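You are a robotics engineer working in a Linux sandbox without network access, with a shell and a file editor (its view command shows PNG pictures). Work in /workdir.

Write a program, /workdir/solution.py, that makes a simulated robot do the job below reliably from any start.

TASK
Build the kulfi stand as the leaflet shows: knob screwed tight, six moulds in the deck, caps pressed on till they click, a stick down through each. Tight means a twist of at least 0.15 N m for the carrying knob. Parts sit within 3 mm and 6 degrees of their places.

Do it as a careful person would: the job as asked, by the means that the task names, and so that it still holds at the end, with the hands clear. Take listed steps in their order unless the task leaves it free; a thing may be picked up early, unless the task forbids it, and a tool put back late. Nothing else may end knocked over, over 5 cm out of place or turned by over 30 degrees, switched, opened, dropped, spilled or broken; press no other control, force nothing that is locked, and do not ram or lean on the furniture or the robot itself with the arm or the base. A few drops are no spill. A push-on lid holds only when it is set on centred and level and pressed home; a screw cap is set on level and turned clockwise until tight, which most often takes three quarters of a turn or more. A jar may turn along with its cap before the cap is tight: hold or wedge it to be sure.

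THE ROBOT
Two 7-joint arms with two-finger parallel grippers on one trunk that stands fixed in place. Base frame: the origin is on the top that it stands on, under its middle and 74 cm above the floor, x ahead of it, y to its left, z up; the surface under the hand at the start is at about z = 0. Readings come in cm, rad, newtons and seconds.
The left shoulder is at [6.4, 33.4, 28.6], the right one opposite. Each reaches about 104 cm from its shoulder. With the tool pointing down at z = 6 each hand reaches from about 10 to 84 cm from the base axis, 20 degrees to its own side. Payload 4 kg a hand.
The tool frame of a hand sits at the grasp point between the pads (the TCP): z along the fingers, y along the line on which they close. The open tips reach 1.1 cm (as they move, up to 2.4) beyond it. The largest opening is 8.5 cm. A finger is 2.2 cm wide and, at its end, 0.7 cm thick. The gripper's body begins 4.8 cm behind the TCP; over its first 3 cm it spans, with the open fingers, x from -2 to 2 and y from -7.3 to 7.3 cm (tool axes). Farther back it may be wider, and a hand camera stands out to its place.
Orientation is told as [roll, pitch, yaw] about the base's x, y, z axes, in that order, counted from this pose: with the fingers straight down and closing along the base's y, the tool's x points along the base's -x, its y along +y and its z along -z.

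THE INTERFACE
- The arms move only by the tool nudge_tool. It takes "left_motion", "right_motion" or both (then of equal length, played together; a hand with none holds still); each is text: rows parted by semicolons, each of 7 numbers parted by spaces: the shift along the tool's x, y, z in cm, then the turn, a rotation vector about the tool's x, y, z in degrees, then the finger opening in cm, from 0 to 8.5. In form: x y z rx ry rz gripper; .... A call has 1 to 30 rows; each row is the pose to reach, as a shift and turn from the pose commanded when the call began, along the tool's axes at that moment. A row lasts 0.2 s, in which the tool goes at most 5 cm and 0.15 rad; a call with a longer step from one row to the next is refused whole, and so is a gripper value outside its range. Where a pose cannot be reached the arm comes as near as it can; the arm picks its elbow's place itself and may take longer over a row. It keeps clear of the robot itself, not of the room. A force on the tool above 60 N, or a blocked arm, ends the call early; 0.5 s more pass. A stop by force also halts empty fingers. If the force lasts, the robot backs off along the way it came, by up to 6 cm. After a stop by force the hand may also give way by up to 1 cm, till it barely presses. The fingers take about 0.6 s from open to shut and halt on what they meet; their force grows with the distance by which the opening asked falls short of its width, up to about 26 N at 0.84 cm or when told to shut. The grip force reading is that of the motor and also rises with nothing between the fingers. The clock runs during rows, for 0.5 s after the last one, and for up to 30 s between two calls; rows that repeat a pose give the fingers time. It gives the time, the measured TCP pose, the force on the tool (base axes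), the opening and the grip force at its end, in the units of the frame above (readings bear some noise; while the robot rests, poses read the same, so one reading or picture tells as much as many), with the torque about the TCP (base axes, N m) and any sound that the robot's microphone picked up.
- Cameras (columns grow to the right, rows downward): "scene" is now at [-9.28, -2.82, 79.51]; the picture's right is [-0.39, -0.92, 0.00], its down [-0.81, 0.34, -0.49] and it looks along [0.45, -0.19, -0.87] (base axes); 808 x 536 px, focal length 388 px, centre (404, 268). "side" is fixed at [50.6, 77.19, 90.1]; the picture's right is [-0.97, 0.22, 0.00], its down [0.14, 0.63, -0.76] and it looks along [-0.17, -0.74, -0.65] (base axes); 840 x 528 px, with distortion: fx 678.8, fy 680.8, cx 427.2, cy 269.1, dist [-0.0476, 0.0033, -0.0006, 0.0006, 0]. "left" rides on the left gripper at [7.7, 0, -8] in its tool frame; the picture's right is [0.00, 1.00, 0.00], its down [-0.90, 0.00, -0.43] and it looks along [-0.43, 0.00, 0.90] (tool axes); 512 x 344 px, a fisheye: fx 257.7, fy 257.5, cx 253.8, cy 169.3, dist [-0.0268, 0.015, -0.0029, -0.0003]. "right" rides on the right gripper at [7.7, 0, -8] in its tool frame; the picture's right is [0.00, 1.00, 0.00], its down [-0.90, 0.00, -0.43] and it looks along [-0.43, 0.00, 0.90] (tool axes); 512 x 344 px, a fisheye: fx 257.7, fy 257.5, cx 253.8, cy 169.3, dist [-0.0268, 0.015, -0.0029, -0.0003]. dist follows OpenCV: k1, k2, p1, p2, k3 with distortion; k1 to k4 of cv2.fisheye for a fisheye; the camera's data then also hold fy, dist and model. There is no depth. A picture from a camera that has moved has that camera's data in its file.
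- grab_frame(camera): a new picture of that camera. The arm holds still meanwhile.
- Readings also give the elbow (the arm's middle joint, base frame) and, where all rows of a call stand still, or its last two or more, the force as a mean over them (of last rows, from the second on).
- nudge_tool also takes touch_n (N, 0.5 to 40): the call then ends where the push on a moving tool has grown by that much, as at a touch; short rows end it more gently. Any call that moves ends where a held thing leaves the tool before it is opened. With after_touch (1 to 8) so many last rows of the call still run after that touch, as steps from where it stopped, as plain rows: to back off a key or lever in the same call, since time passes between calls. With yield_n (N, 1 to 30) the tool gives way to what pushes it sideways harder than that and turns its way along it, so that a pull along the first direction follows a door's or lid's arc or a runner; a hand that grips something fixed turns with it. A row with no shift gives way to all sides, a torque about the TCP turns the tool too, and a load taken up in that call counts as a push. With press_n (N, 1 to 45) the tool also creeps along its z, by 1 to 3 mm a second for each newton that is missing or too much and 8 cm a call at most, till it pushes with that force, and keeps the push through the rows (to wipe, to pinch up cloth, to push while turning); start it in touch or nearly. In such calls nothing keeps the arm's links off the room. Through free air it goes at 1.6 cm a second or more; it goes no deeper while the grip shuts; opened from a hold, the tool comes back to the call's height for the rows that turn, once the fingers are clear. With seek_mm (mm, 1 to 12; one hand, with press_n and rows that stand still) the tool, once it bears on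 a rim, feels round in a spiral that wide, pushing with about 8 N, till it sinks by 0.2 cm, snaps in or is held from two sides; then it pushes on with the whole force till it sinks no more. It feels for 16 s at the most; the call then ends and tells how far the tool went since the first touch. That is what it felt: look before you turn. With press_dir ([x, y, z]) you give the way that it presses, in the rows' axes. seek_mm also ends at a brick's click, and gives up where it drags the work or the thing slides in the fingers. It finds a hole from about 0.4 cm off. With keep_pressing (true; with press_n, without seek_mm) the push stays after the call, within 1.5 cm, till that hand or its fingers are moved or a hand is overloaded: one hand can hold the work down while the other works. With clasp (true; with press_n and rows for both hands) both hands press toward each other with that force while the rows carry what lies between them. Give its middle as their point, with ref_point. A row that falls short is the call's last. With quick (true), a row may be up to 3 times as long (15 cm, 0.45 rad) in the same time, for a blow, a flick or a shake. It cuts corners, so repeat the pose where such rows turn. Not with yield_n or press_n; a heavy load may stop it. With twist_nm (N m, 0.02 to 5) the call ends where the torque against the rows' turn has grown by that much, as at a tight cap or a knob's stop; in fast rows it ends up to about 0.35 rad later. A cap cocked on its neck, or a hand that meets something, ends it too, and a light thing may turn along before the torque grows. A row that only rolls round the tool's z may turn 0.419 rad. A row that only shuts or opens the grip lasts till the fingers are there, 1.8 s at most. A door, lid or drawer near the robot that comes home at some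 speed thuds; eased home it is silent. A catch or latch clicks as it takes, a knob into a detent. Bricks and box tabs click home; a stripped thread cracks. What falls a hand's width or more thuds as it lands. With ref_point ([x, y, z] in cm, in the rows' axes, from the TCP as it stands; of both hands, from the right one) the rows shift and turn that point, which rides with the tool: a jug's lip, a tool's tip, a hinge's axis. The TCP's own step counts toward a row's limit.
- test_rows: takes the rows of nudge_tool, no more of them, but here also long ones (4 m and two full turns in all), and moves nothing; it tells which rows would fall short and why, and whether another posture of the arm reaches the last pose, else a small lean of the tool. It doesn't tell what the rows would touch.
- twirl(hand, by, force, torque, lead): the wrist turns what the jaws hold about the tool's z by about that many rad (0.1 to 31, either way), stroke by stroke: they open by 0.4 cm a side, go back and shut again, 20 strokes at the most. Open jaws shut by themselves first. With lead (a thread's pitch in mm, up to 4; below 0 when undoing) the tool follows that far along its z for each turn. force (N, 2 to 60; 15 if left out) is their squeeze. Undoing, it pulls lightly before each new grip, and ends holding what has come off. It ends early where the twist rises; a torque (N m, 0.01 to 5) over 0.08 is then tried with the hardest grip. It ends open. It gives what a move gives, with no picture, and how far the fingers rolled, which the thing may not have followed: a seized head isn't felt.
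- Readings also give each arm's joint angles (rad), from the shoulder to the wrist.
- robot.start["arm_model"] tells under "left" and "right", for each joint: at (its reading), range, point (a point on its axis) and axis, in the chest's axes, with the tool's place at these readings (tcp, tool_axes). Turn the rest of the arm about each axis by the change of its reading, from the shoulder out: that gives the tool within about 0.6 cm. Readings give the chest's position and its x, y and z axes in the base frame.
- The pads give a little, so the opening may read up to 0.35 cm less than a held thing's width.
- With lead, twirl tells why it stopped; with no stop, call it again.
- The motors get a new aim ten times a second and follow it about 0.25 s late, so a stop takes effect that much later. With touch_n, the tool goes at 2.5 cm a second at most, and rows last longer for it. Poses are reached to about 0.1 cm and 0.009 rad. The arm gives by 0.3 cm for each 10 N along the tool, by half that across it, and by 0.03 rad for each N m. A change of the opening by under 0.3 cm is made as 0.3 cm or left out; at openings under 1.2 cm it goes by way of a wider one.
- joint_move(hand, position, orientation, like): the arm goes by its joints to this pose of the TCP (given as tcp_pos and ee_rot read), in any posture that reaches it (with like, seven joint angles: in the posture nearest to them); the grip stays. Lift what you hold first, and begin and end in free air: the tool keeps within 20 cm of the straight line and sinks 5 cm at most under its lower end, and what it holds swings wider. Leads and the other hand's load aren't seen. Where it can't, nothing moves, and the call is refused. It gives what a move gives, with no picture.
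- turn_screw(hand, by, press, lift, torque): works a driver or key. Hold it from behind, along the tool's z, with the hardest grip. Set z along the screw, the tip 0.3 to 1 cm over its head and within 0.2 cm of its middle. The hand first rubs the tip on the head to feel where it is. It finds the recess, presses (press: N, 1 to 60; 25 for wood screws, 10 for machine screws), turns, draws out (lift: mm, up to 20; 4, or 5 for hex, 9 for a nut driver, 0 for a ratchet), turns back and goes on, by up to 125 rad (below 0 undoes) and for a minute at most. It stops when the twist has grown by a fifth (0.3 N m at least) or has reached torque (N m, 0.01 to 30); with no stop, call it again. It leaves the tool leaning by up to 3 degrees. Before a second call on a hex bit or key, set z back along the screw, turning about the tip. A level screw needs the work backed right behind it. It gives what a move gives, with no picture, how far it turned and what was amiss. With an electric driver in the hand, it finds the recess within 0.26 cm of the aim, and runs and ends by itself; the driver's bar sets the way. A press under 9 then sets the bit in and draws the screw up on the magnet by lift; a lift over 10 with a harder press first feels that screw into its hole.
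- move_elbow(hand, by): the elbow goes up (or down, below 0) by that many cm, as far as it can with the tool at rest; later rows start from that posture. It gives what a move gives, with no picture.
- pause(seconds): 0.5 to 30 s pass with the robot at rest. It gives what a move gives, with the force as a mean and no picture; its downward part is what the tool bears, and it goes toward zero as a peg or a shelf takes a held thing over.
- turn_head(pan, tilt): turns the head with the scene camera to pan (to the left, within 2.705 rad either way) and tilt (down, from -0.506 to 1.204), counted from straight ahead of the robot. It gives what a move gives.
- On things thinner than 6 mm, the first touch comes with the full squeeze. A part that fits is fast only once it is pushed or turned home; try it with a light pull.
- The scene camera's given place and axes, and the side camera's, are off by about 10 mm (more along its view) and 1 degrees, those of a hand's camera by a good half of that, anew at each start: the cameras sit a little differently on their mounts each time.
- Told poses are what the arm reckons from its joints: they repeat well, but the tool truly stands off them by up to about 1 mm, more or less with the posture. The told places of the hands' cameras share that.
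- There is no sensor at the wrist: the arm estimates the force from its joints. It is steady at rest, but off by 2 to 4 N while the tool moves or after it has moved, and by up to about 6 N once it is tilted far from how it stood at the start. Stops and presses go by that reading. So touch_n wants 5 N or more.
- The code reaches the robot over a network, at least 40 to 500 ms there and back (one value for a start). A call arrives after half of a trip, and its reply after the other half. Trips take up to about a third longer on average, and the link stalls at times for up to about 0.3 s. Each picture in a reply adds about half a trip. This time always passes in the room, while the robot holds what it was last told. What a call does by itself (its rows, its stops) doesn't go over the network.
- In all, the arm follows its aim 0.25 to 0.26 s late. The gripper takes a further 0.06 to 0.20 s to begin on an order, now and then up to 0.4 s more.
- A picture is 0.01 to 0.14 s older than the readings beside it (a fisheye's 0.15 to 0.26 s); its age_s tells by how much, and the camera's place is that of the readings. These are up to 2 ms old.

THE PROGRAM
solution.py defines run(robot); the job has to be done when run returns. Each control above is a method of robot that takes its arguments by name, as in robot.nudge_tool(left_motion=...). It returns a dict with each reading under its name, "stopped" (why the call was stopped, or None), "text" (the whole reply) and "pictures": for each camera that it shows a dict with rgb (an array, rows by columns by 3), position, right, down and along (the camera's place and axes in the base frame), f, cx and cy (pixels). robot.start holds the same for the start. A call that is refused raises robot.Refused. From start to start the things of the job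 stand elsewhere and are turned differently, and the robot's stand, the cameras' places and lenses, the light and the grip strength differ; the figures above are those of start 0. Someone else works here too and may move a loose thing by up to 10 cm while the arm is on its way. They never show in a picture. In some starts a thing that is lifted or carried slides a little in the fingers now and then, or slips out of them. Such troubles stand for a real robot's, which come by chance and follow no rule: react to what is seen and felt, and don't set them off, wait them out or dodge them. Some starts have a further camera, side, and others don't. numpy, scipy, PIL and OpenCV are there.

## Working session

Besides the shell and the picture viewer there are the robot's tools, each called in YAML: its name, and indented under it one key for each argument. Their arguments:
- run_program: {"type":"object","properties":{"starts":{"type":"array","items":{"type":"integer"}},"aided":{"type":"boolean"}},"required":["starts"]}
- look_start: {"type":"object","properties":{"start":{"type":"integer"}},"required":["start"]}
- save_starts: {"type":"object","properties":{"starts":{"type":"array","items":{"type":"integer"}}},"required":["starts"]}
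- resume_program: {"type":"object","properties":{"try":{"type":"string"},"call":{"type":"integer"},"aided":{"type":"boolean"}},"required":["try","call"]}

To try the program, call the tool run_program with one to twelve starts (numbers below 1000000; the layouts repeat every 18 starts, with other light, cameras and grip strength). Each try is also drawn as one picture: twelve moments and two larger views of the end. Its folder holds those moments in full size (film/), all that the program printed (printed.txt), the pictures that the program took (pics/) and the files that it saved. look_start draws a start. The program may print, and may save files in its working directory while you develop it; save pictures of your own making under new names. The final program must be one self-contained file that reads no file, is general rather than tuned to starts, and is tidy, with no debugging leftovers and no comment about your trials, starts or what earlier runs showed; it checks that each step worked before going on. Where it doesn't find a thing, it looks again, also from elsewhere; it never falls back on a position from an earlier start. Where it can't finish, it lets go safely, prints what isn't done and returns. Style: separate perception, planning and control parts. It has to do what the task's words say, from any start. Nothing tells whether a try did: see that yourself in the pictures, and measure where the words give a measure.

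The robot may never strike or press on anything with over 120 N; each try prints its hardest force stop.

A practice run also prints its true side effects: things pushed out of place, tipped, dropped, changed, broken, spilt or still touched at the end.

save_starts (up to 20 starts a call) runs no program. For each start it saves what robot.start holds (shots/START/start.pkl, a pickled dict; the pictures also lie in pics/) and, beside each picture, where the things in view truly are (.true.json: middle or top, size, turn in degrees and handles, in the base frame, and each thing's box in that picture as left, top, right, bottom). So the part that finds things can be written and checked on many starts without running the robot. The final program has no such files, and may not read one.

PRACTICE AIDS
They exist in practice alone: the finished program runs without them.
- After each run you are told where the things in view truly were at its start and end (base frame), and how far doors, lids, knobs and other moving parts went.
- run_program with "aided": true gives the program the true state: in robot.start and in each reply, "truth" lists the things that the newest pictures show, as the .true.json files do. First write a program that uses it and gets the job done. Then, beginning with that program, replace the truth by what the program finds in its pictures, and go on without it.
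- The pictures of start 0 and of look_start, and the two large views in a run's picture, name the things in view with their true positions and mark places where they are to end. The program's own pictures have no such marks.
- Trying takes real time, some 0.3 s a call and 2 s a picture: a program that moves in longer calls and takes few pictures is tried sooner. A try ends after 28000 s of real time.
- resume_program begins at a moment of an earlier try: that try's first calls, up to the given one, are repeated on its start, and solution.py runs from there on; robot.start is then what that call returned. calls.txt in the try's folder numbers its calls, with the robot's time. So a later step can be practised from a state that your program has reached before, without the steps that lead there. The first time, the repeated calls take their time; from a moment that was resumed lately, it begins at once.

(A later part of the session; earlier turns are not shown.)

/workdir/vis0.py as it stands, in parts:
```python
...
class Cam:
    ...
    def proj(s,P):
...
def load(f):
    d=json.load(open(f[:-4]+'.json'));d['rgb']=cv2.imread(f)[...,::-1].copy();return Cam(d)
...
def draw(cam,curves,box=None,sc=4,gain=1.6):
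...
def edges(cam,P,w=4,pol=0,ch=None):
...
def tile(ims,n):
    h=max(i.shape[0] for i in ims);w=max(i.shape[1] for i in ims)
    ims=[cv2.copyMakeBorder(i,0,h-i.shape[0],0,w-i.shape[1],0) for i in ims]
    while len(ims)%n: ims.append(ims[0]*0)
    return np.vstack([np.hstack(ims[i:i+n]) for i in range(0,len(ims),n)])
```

View /workdir/runs/011_start10/film.png

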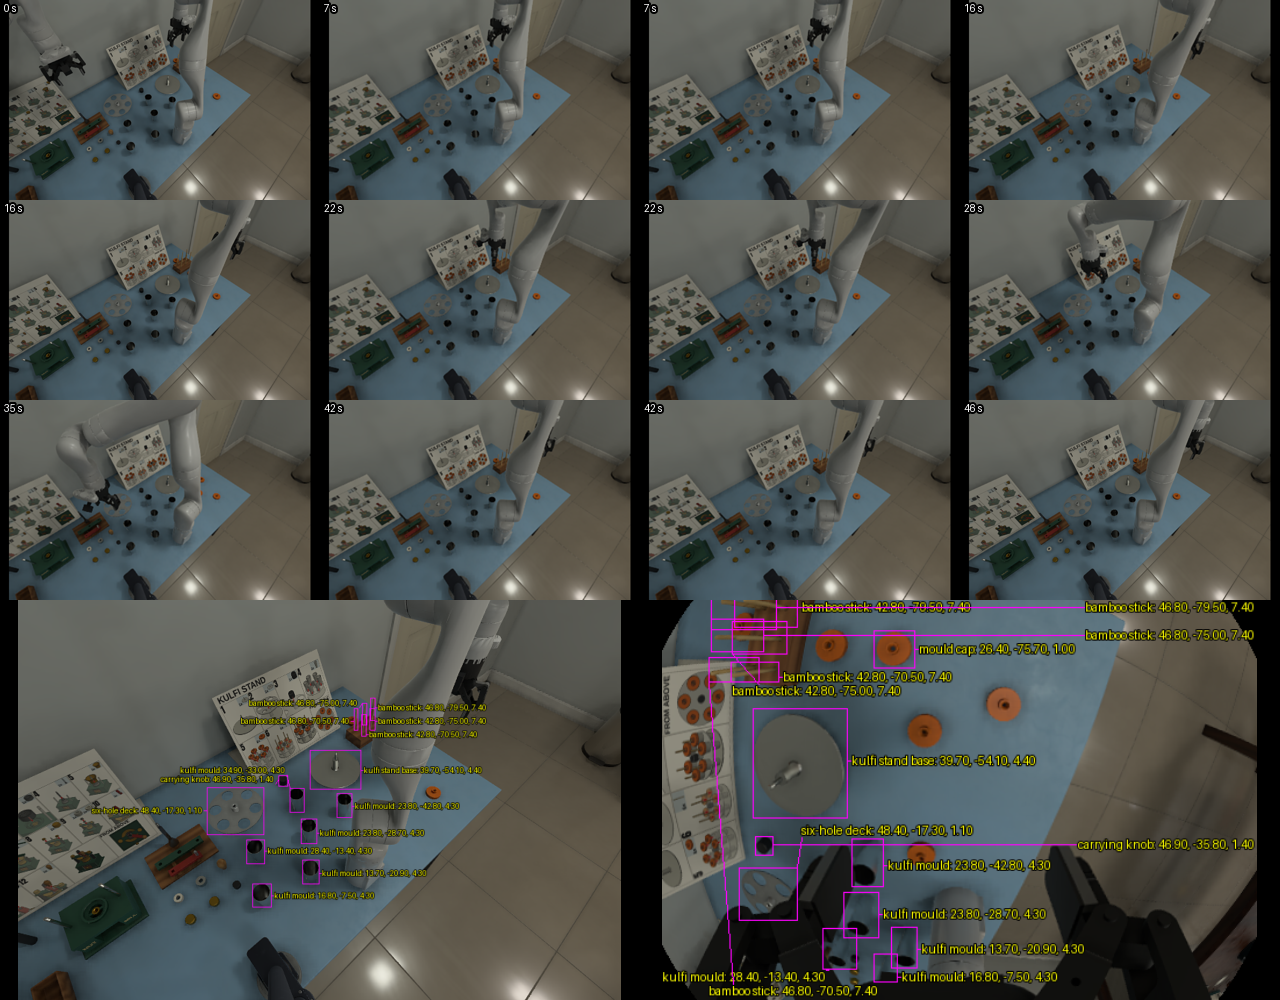

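```bash
cd /workdir && ls runs/011_start10/pics/*.png | xargs -n1 basename | tr '\n' ' ' && python -c "
from vis0 import *
import glob
ims=[]
for s,k in ((10,0),(10,1),(10,2),(5,1),(5,2),(12,2)):
    fs=sorted(glob.glob('runs/011_start%d/pics/*left.png'%s));c=load(fs[min(k,len(fs)-1)]);print(s,fs[min(k,len(fs)-1)],c.p)
    ims.append(draw(c,[],box=(0,0,512,344),sc=1,gain=1.5))
cv2.imwrite('v/a.png',tile(ims,3))"
```

```text
000_left.png 000_right.png 000_scene.png 000_side.png 006_scene.png 007_right.png 009_right.png 012_right.png 014_right.png 017_right.png 019_right.png 022_right.png 024_right.png 028_left.png 030_left.png 10 runs/011_start10/pics/000_left.png [38.13 -3.72 45.23]
10 runs/011_start10/pics/028_left.png [26.23 70.01 43.1 ]
10 runs/011_start10/pics/030_left.png [53.7  57.05 40.24]
5 runs/011_start5/pics/028_left.png [17.32 75.22 42.02]
5 runs/011_start5/pics/030_left.png [47.37 70.23 39.95]
12 runs/011_start12/pics/030_left.png [47.45 70.18 40.02]
```

View /workdir/v/a.png

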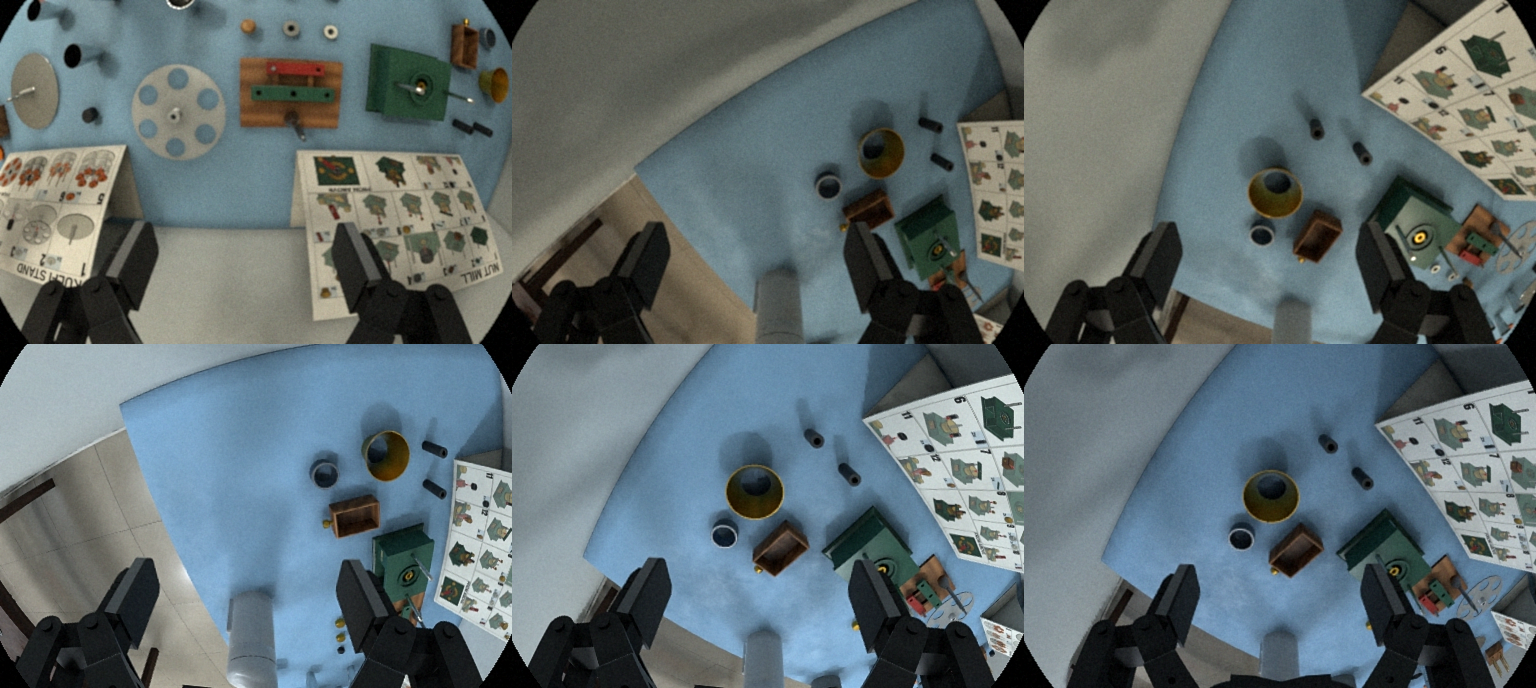

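```bash
cd /workdir && python -c "
from vis0 import *
import glob
ims=[]
for s in range(1,13):
    fs=sorted(glob.glob('runs/011_start%d/pics/*right.png'%s));c=load(fs[5]);
    ims.append(draw(c,[],box=(0,0,512,344),sc=1,gain=1.0))
cv2.imwrite('v/a.png',tile(ims,3))"
```

```text
(no output)
```

View /workdir/v/a.png

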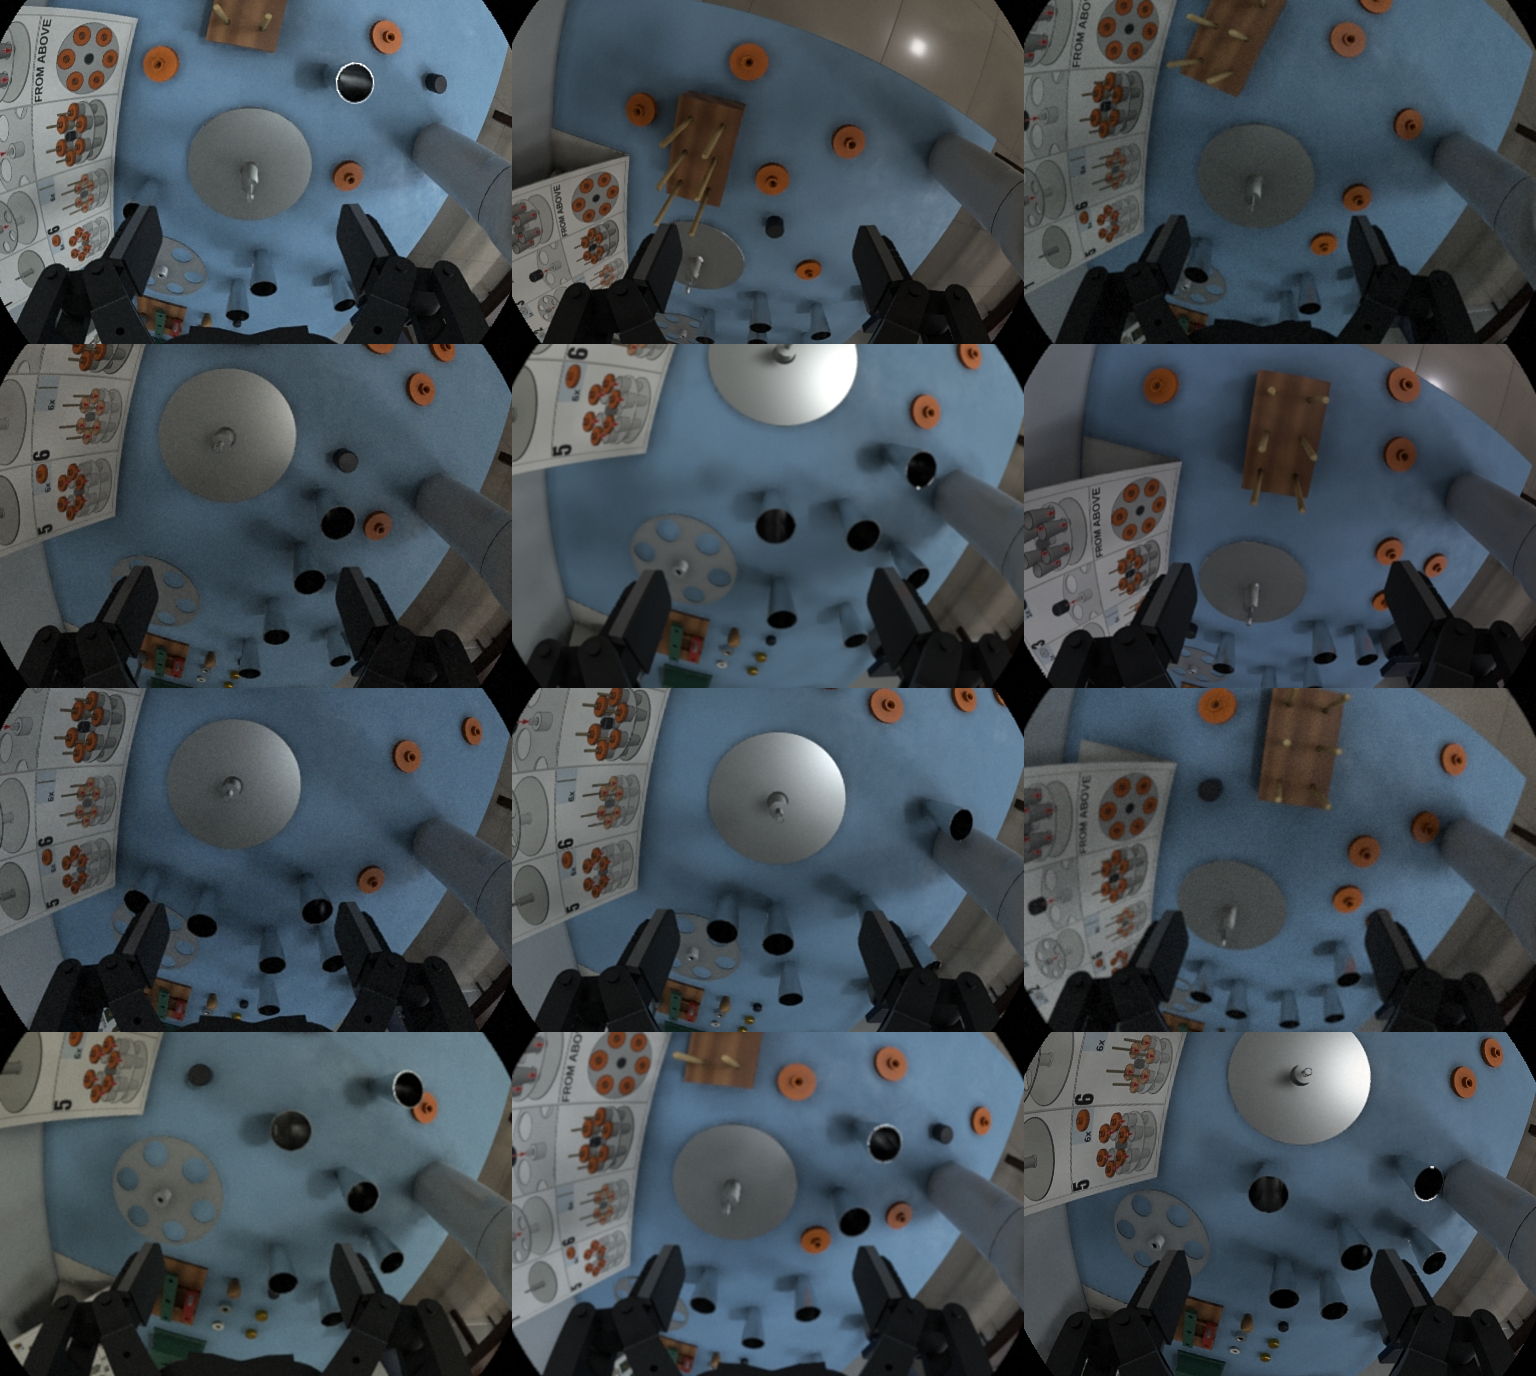

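```bash
cd /workdir && cat > ds.py <<'EOF'
"""Offline helpers: pictures of runs and true layouts."""
import json,glob,numpy as np,cv2
def pic(f):
    d=json.load(open(f[:-4]+'.json'));d['rgb']=cv2.imread(f)[...,::-1].copy();return d
def truth(s):
    T={}
    for f in glob.glob(f'/workdir/shots/{s%18}/pics/*.true.json'):
        for t in json.load(open(f))['things']: T[(t['name'],tuple(t['centre']))]=t
    out={}
    for (n,c),t in T.items(): out.setdefault(n.split()[-1],[]).append([c[0],c[1],t['yaw']])
    return {k:np.array(v) for k,v in out.items()}
def tile(ims,n):
    h=max(i.shape[0] for i in ims);w=max(i.shape[1] for i in ims)
    ims=[cv2.copyMakeBorder(i,0,h-i.shape[0],0,w-i.shape[1],0) for i in ims]
    while len(ims)%n: ims.append(ims[0]*0)
    return np.vstack([np.hstack(ims[i:i+n]) for i in range(0,len(ims),n)])
EOF
python - <<'EOF'
from ds import *
from vis0 import Cam
np.set_printoptions(precision=2,suppress=True,linewidth=200)
for s in range(1,13):
  for h in('right','left'):
    fs=sorted(glob.glob(f'runs/011_start{s}/pics/*{h}.png'))[1:]
    W=[];L=[];D=[];C=[];B=[];M=[];K=[]
    T=truth(s)
    for f in fs:
        d=pic(f);im=cv2.GaussianBlur(d['rgb'].astype(np.float32),(0,0),1)+6
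        w=np.log(im[...,0]/im[...,2]);l=im.mean(2);ok=l>40
        sel=ok&(w<np.percentile(w[ok],35));w0=np.median(w[sel]);l0=np.median(l[sel]);W.append(w0);L.append(l0)
        c=Cam(d)
        def at(P,out):
            u=c.proj(np.array(P,float))
            if 20<u[0]<490 and 10<u[1]<200: out.append([w[int(u[1]),int(u[0])]-w0,np.log(l[int(u[1]),int(u[0])]/l0)])
        at([T['deck'][0,0]+3,T['deck'][0,1],.3],D);at([T['base'][0,0],T['base'][0,1]+6,.3],B);at([*T['cap'][0,:2],1],C);at([*T['knob'][0,:2],2.8],K);at([*T['stick'][:,:2].mean(0),4],M)
    f=lambda A:np.median(A,0) if A else None
    print(s,h[0],'w',np.round([min(W),max(W)],2),'l',np.round([min(L),max(L)]),'deck',f(D),'base',f(B),'cap',f(C),'knob',f(K),'wood',f(M))
EOF
```

```text
1 r w [-0.46 -0.44] l [107. 125.] deck [0.34 0.03] base [0.39 0.01] cap [ 1.62 -0.27] knob [ 0.2  -0.03] wood [ 1.02 -0.62]
1 l w [-0.44 -0.42] l [ 97. 119.] deck [0.31 0.07] base [0.4  0.33] cap None knob None wood None
2 r w [-0.36  0.02] l [86. 98.] deck None base [ 0.38 -0.11] cap [ 1.91 -0.81] knob [ 0.34 -0.84] wood [ 1.   -0.47]
2 l w [-0.45 -0.44] l [79. 91.] deck [0.35 0.04] base [0.4  0.16] cap [ 2.04 -0.81] knob [ 0.33 -0.44] wood [ 0.99 -0.35]
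3 r w [-0.46 -0.44] l [80. 91.] deck [ 0.34 -0.02] base [ 0.39 -0.03] cap [ 1.81 -0.97] knob [ 0.02 -0.75] wood [ 0.98 -0.42]
3 l w [-0.45 -0.44] l [83. 93.] deck [0.36 0.07] base [0.4  0.06] cap [ 1.35 -0.35] knob [ 0.35 -0.96] wood None
4 r w [-0.37 -0.34] l [77. 91.] deck [ 0.34 -0.09] base [0.39 0.05] cap [ 1.69 -0.44] knob [ 0.34 -0.84] wood [ 1.06 -0.54]
4 l w [-0.04 -0.02] l [ 75. 100.] deck [0.35 0.24] base [0.4  0.17] cap None knob [ 0.37 -0.93] wood None
5 r w [-0.4  -0.37] l [ 92. 123.] deck [ 0.36 -0.01] base [0.39 0.41] cap [ 1.51 -0.28] knob [ 0.16 -1.02] wood [ 1.03 -0.56]
5 l w [-0.48 -0.46] l [ 86. 111.] deck [0.36 0.31] base [ 0.42 -0.01] cap None knob None wood None
6 r w [-0.44 -0.12] l [ 84. 101.] deck None base [ 0.38 -0.05] cap [ 1.69 -0.52] knob [ 0.29 -1.03] wood [ 0.96 -0.54]
6 l w [-0.41 -0.39] l [77. 91.] deck [0.36 0.03] base [0.4  0.16] cap [ 1.27 -0.36] knob [ 0.28 -0.88] wood [ 1.05 -0.6 ]
7 r w [-0.48 -0.45] l [70. 93.] deck [ 0.35 -0.11] base [0.4  0.05] cap [ 1.71 -0.59] knob [ 0.35 -0.49] wood [ 1.02 -0.56]
7 l w [-0.39 -0.37] l [ 83. 103.] deck [0.35 0.22] base [0.41 0.02] cap None knob None wood None
8 r w [-0.45 -0.42] l [ 83. 109.] deck [ 0.36 -0.04] base [0.39 0.02] cap [ 1.88 -0.65] knob [ 0.33 -1.  ] wood [ 1.05 -0.65]
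8 l w [-0.4  -0.38] l [71. 97.] deck [0.36 0.17] base [ 0.23 -0.01] cap None knob None wood None
9 r w [-0.44 -0.29] l [ 87. 106.] deck [ 0.31 -0.17] base [ 0.39 -0.09] cap [ 1.53 -0.53] knob [ 0.32 -1.11] wood [ 0.95 -0.5 ]
9 l w [-0.43 -0.42] l [82. 95.] deck [ 0.36 -0.  ] base [0.4  0.13] cap None knob None wood [ 1.07 -0.66]
10 r w [-0.32 -0.29] l [ 90. 112.] deck [ 0.35 -0.01] base [0.38 0.03] cap [ 1.49 -0.48] knob [ 0.24 -0.79] wood [ 0.98 -0.5 ]
10 l w [-0.24 -0.23] l [74. 81.] deck None base None cap None knob None wood None
11 r w [-0.47 -0.44] l [ 93. 124.] deck [ 0.34 -0.13] base [ 0.39 -0.05] cap [ 1.9  -0.55] knob [ 0.25 -0.4 ] wood [ 1.07 -0.62]
11 l w [-0.49 -0.47] l [ 95. 111.] deck [0.36 0.02] base [ 0.41 -0.04] cap [ 1.31 -0.27] knob None wood None
12 r w [-0.42 -0.39] l [ 84. 112.] deck [ 0.34 -0.04] base [0.4  0.23] cap [ 1.59 -0.61] knob [ 0.35 -0.79] wood [ 1.08 -0.58]
12 l w [-0.49 -0.47] l [82. 94.] deck [0.36 0.09] base [0.41 0.02] cap None knob None wood None
```

```bash
cd /workdir && cat > src/a_head.py <<'EOF'
"""Builds the kulfi stand: deck, knob, six moulds, six caps, six sticks.

Lengths are in cm, angles in rad, forces in N; places are in the base frame.
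The file has four parts: perception, planning, control, and the job that joins them.
"""
from dataclasses import dataclass, field
from itertools import product

import cv2
import numpy as np
from scipy.ndimage import distance_transform_edt, map_coordinates, maximum_filter
from scipy.optimize import least_squares
from scipy.spatial.transform import Rotation

UP = np.array([0.0, 0.0, 1.0])
HANDS = ("right", "left")


# ======================================================================================
# The parts and the hand
# ======================================================================================

@dataclass(frozen=True)
class Kind:
    """A round part. Its outline is a drum between two heights over its foot."""
    name: str
    radius: float
    low: float
    high: float
    height: float


BASE = Kind("base", 9.2, 0.0, 0.6, 8.8)
DECK = Kind("deck", 9.2, 0.0, 0.3, 2.2)
KNOB = Kind("knob", 1.45, 0.0, 2.8, 2.8)
MOULD = Kind("mould", 2.15, 8.5, 8.5, 8.5)
CAP = Kind("cap", 2.47, 0.0, 1.0, 2.0)
STICK = Kind("stick", 0.3, 0.0, 13.5, 13.5)

HOLE_RADIUS, HOLE_RING = 1.925, 6.58
BLOCK_HALF, BLOCK_TOP = np.array([4.0, 7.0]), 4.0
BLOCK_HOLES = np.array(list(product((-2.0, 2.0), (-4.5, 0.0, 4.5))))
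STICK_FOOT = 0.6


def wrap(angle, period=2 * np.pi):
    return (angle + period / 2) % period - period / 2


def unit(angle):
    return np.stack([np.cos(angle), np.sin(angle)], axis=-1)


def turned(points, angle):
    """Points of the plane, turned about the origin."""
    c, s = np.cos(angle), np.sin(angle)
    return np.asarray(points, float) @ np.array([[c, s], [-s, c]])


def at_height(xy, z):
    xy = np.asarray(xy, float)
    return np.concatenate([xy, np.broadcast_to(z, xy.shape[:-1])[..., None]], axis=-1)


def distance(a, b):
    return float(np.linalg.norm(np.asarray(a)[:2] - np.asarray(b)[:2]))


def hole_offsets(yaw):
    return HOLE_RING * unit(yaw + np.arange(6) * np.pi / 3)


def tip_reach(opening):
    """How far the fingertips stand beyond the TCP."""
    return 2.4 - 5.7 * (1 - np.cos(np.arcsin((opening / 2 - 0.62) / 5.7)))


def finger_boxes(opening):
    """Boxes (low corner, high corner, tool frame) round the pads and links of both fingers."""
    inner, tip = opening / 2, tip_reach(opening)
    one = [((-1.1, inner, tip - 2.0), (1.1, inner + 0.8, tip)),
           ((-1.1, inner, tip - 3.8), (1.1, inner + 1.5, tip - 2.0)),
           ((-2.0, inner, tip - 6.0), (2.0, inner + 3.1, tip - 3.8)),
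           ((-2.0, 0.0, -9.0), (2.0, 6.2 + opening / 7.7, tip - 6.0))]
    other = [((a[0], -b[1], a[2]), (b[0], -a[1], b[2])) for a, b in one]
    return one + other


def box_points(box, spacing):
    axes = [np.linspace(a, b, int(np.ceil((b - a) / spacing)) + 1) for a, b in zip(*box)]
    return np.array(list(product(*axes)))


@dataclass
class Pose:
    """Place of the TCP and the tool's axes as columns."""
    pos: np.ndarray
    axes: np.ndarray

    @staticmethod
    def pointing(pos, heading, lean=0.0):
        """Fingers down with the camera's side toward heading, then leant toward that side."""
        turn = Rotation.from_euler("ZXY", [heading, np.pi, lean])
        return Pose(np.array(pos, float), turn.as_matrix())

    @property
    def heading(self):
        return float(np.arctan2(self.axes[0, 1], -self.axes[1, 1]))

    @property
    def lean(self):
        return float(np.arctan2(self.axes[2, 0], -self.axes[2, 2]))

    def shifted(self, by):
        return Pose(self.pos + by, self.axes)

    def at(self, xy=None, z=None):
        xy = self.pos[:2] if xy is None else xy
        return Pose(at_height(xy, self.pos[2] if z is None else z), self.axes)

    def place(self, points):
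        return self.pos + np.asarray(points) @ self.axes.T

    def local(self, points):
        return (np.asarray(points) - self.pos) @ self.axes

EOF
cat > src/b_see.py <<'EOF'

# ======================================================================================
# Perception
# ======================================================================================

class Eye:
    """What is learnt about one hand camera: how it sits on its mount and how it shows the table."""

    def __init__(self):
        self.mount = np.zeros(6)
        self.table_colours = []
        self.sightings = []

    def table_colour(self, rgb):
        """The table is the bluest thing in view; its colour is the reference for all others."""
        pixels = cv2.blur(rgb, (5, 5))[::4, ::4].reshape(-1, 3)
        pixels = pixels[pixels.mean(axis=1) > 0.6 * np.median(pixels)]
        redness = pixels[:, 0] / (pixels[:, 2] + 1)
        if len(self.table_colours) < 9:
            self.table_colours.append(np.median(pixels[redness < np.percentile(redness, 25)], axis=0))
        return np.median(self.table_colours, axis=0)

    def note(self, key, lens, point):
        """Keeps the ray to a point of a thing; points with the same key are the same point."""
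        self.sightings.append((key, lens.told, lens.pose.local(point), point[2]))

    def calibrate(self):
        """Finds the mount's error that makes all rays to the same point meet."""
        keys = [s[0] for s in self.sightings]
        used = [s for s in self.sightings if keys.count(s[0]) > 1]
        if len(used) < 8:
            return
        group = np.unique([s[0] for s in used], return_inverse=True)[1]
        origins = np.array([s[1].pos for s in used])
        axes = np.array([s[1].axes for s in used])
        rays = np.array([s[2] for s in used])
        heights = np.array([s[3] for s in used])
        drop = origins[:, 2] - heights
        weight = 1 / (0.03 + 0.0015 * (rays ** 2).sum(axis=1) / drop)

        def residuals(mount):
            origin = origins + axes @ mount[:3]
            ray = np.einsum("nij,nj->ni", axes, Rotation.from_rotvec(mount[3:]).apply(rays))
            hits = origin[:, :2] + ray[:, :2] * ((heights - origin[:, 2]) / ray[:, 2])[:, None]
            mean = np.stack([np.bincount(group, weight ** 2 * h) for h in hits.T], axis=1)
            mean /= np.bincount(group, weight ** 2)[:, None]
            misses = (hits - mean[group]) * weight[:, None]
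            return np.concatenate([misses.ravel(), mount[:3] / 0.6, mount[3:] / 0.012])

        for scale in (4.0, 1.0):
            self.mount = least_squares(residuals, self.mount, loss="soft_l1", f_scale=scale,
                                       x_scale=[1, 1, 1, 0.02, 0.02, 0.02]).x


class Lens:
    """The geometry of one fisheye picture."""

    def __init__(self, picture, eye):
        u, _, vt = np.linalg.svd(np.array([picture["right"], picture["down"], picture["along"]]).T)
        self.told = Pose(np.array(picture["position"], float), u @ vt)
        self.focal = np.array([picture["f"], picture["fy"]])
        self.centre = np.array([picture["cx"], picture["cy"]])
        self.bend = [*np.asarray(picture["dist"])[3::-1], 1.0]
        self.eye = eye

    @property
    def pose(self):
        turn = Rotation.from_rotvec(self.eye.mount[3:]).as_matrix()
        return Pose(self.told.place(self.eye.mount[:3]), self.told.axes @ turn)

    def project(self, points):
        local = self.pose.local(points)
        off_axis = np.maximum(np.hypot(local[..., 0], local[..., 1]), 1e-9)
        angle = np.minimum(np.arctan2(off_axis, local[..., 2]), 1.6)
        bent = angle * np.polyval(self.bend, angle ** 2)
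        return self.centre + self.focal * local[..., :2] * (bent / off_axis)[..., None]


class View:
    """A hand camera's picture in colours relative to the table, without the fingers."""

    RIM = 1.07

    def __init__(self, picture, eye, tool, opening):
        self.lens = Lens(picture, eye)
        self.tool = tool
        rgb = np.asarray(picture["rgb"], np.float32)
        self.image = (rgb / eye.table_colour(rgb)).astype(np.float32)
        rows, columns = np.indices(rgb.shape[:2])
        off_centre = np.linalg.norm((np.dstack([columns, rows]) - self.lens.centre) / self.lens.focal, axis=2)
        self.valid = (off_centre < self.RIM).astype(np.uint8)
        for box in finger_boxes(opening):
            outline = self.lens.project(tool.place(box_points(box, 2.0)))
            cv2.fillConvexPoly(self.valid, cv2.convexHull(outline.astype(np.int32)), 0)
        self.valid = cv2.erode(self.valid, np.ones((7, 7), np.uint8), borderValue=0)

    def sample(self, pixels, blur=0.7):
        """Colours and validity at a two-dimensional array of pixel positions."""
        pixels = pixels.astype(np.float32)
        colours = cv2.remap(cv2.GaussianBlur(self.image, (0, 0), blur), pixels, None, cv2.INTER_CUBIC,
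                            borderMode=cv2.BORDER_REPLICATE)
        return np.maximum(colours, 0), cv2.remap(self.valid, pixels, None, cv2.INTER_NEAREST) > 0


def warmth(colours):
    """0 for the table, about 0.4 for grey and black, 1 for wood and 1.6 for the caps."""
    return np.log((colours[..., 0] + 0.05) / (colours[..., 2] + 0.04))


class Plan:
    """A view redrawn from straight above, true to scale at one height."""

    def __init__(self, view, z, centre, half):
        eye = view.lens.pose.pos
        drop = eye[2] - z
        self.step = float(np.clip(np.hypot(drop, distance(eye, centre)) / 200, 0.1, 0.22))
        self.ticks = np.arange(-half, half, self.step)
        self.xy = np.asarray(centre) + np.dstack(np.meshgrid(self.ticks, self.ticks, indexing="ij"))
        self.colours, self.valid = view.sample(view.lens.project(at_height(self.xy, z)), blur=1.0)
        self.valid &= np.linalg.norm(self.xy - eye[:2], axis=2) < 1.35 * drop
        self.warmth = warmth(self.colours)
        self.light = self.colours.mean(axis=2)

    def _kernel(self, radius):
        ticks = np.arange(-int(radius / self.step) - 1, int(radius / self.step) + 2) * self.step
        x, y = np.meshgrid(ticks, ticks, indexing="ij")
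        return np.hypot(x, y), np.arctan2(y, x)

    @staticmethod
    def spread(values, kernel):
        return cv2.filter2D(values.astype(np.float32), -1, kernel.astype(np.float32),
                            borderType=cv2.BORDER_CONSTANT)

    def edge_field(self):
        """Doubled direction of the edges, of length near 1 wherever there is an edge at all."""
        logs = cv2.GaussianBlur(np.log(self.colours + 0.1), (0, 0), 0.8)
        gx, gy = np.gradient(logs, axis=(0, 1))
        power = (gx ** 2 + gy ** 2).sum(axis=2)
        floor = 5 * np.median(power[self.valid]) if self.valid.any() else 1.0
        scale = self.valid / (power + floor + 1e-9)
        return (gx ** 2 - gy ** 2).sum(axis=2) * scale, 2 * (gx * gy).sum(axis=2) * scale

    def rings(self, radius):
        """For each cell, the share of a circle round it that runs along edges."""
        across, along = self.edge_field()
        span, angle = self._kernel(radius + 3 * self.step)
        ring = np.exp(-0.5 * ((span - radius) / (0.8 * self.step)) ** 2)
        ring /= ring.sum()
        return self.spread(across, ring * np.cos(2 * angle)) + self.spread(along, ring * np.sin(2 * angle))

    def band(self, cell, inner, outer, values):
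        """The values seen between two radii round a cell."""
        reach = int(outer / self.step) + 1
        near = tuple(slice(max(c - reach, 0), c + reach + 1) for c in cell)
        span = np.linalg.norm(self.xy[near] - self.xy[cell], axis=2)
        return values[near][self.valid[near] & (span >= inner) & (span <= outer)]

    def peaks(self, score, least, apart):
        top = maximum_filter(score, int(2 * apart / self.step) | 1)
        cells = [tuple(c) for c in np.argwhere((score == top) & (score > least))]
        return sorted(cells, key=lambda c: -score[c])

EOF
cat > t_ring.py <<'EOF'
exec(open('src/a_head.py').read()+open('src/b_see.py').read())
from ds import *
CAM=Pose(np.array([7.7,0,-8.]),np.array([[0,1,0],[-.904,0,-.4275],[-.4275,0,.904]]).T)
def mk(f,eye,opening=8.5):
    d=pic(f);L=Lens(d,eye);R=L.told.axes@CAM.axes.T;tool=Pose(L.told.pos-R@CAM.pos,R);return View(d,eye,tool,opening)
if __name__=='__main__':
    import time
    ims=[]
    for s,k in((1,5),(9,6),(4,7)):
        eye=Eye();fs=sorted(glob.glob(f'runs/011_start{s}/pics/*right.png'))[1:]
        V=[mk(f,eye) for f in fs];v=V[k-1];c=v.lens.pose.pos[:2]-unit(v.tool.heading)*15
        ims.append(cv2.resize(np.clip(v.image[...,::-1]*110*(.5+.5*v.valid[...,None]),0,255).astype(np.uint8),(400,270)))
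        for z,r in((8.5,2.15),(.6,2.47),(.2,1.925)):
            t=time.time();P=Plan(v,z,c,42);R=P.rings(r);print(time.time()-t,R.max())
            im=np.clip(P.colours[...,::-1]*100*P.valid[...,None],0,255).astype(np.uint8)
            for cell in P.peaks(R,.3,2): cv2.putText(im,'%.2f'%R[cell],(cell[1],cell[0]),0,.4,(0,255,255),1)
            ims.append(im)
    cv2.imwrite('v/a.png',tile(ims,4))
EOF
python t_ring.py
```

```text
0.11030936241149902 0.88784266
0.07503604888916016 0.9762763
0.055299997329711914 0.8716833
0.07207846641540527 0.9619133
0.042937517166137695 0.97594833
0.04129838943481445 0.9466827
0.09317922592163086 0.9353293
0.07071709632873535 0.9613401
0.05926084518432617 0.87800753
```

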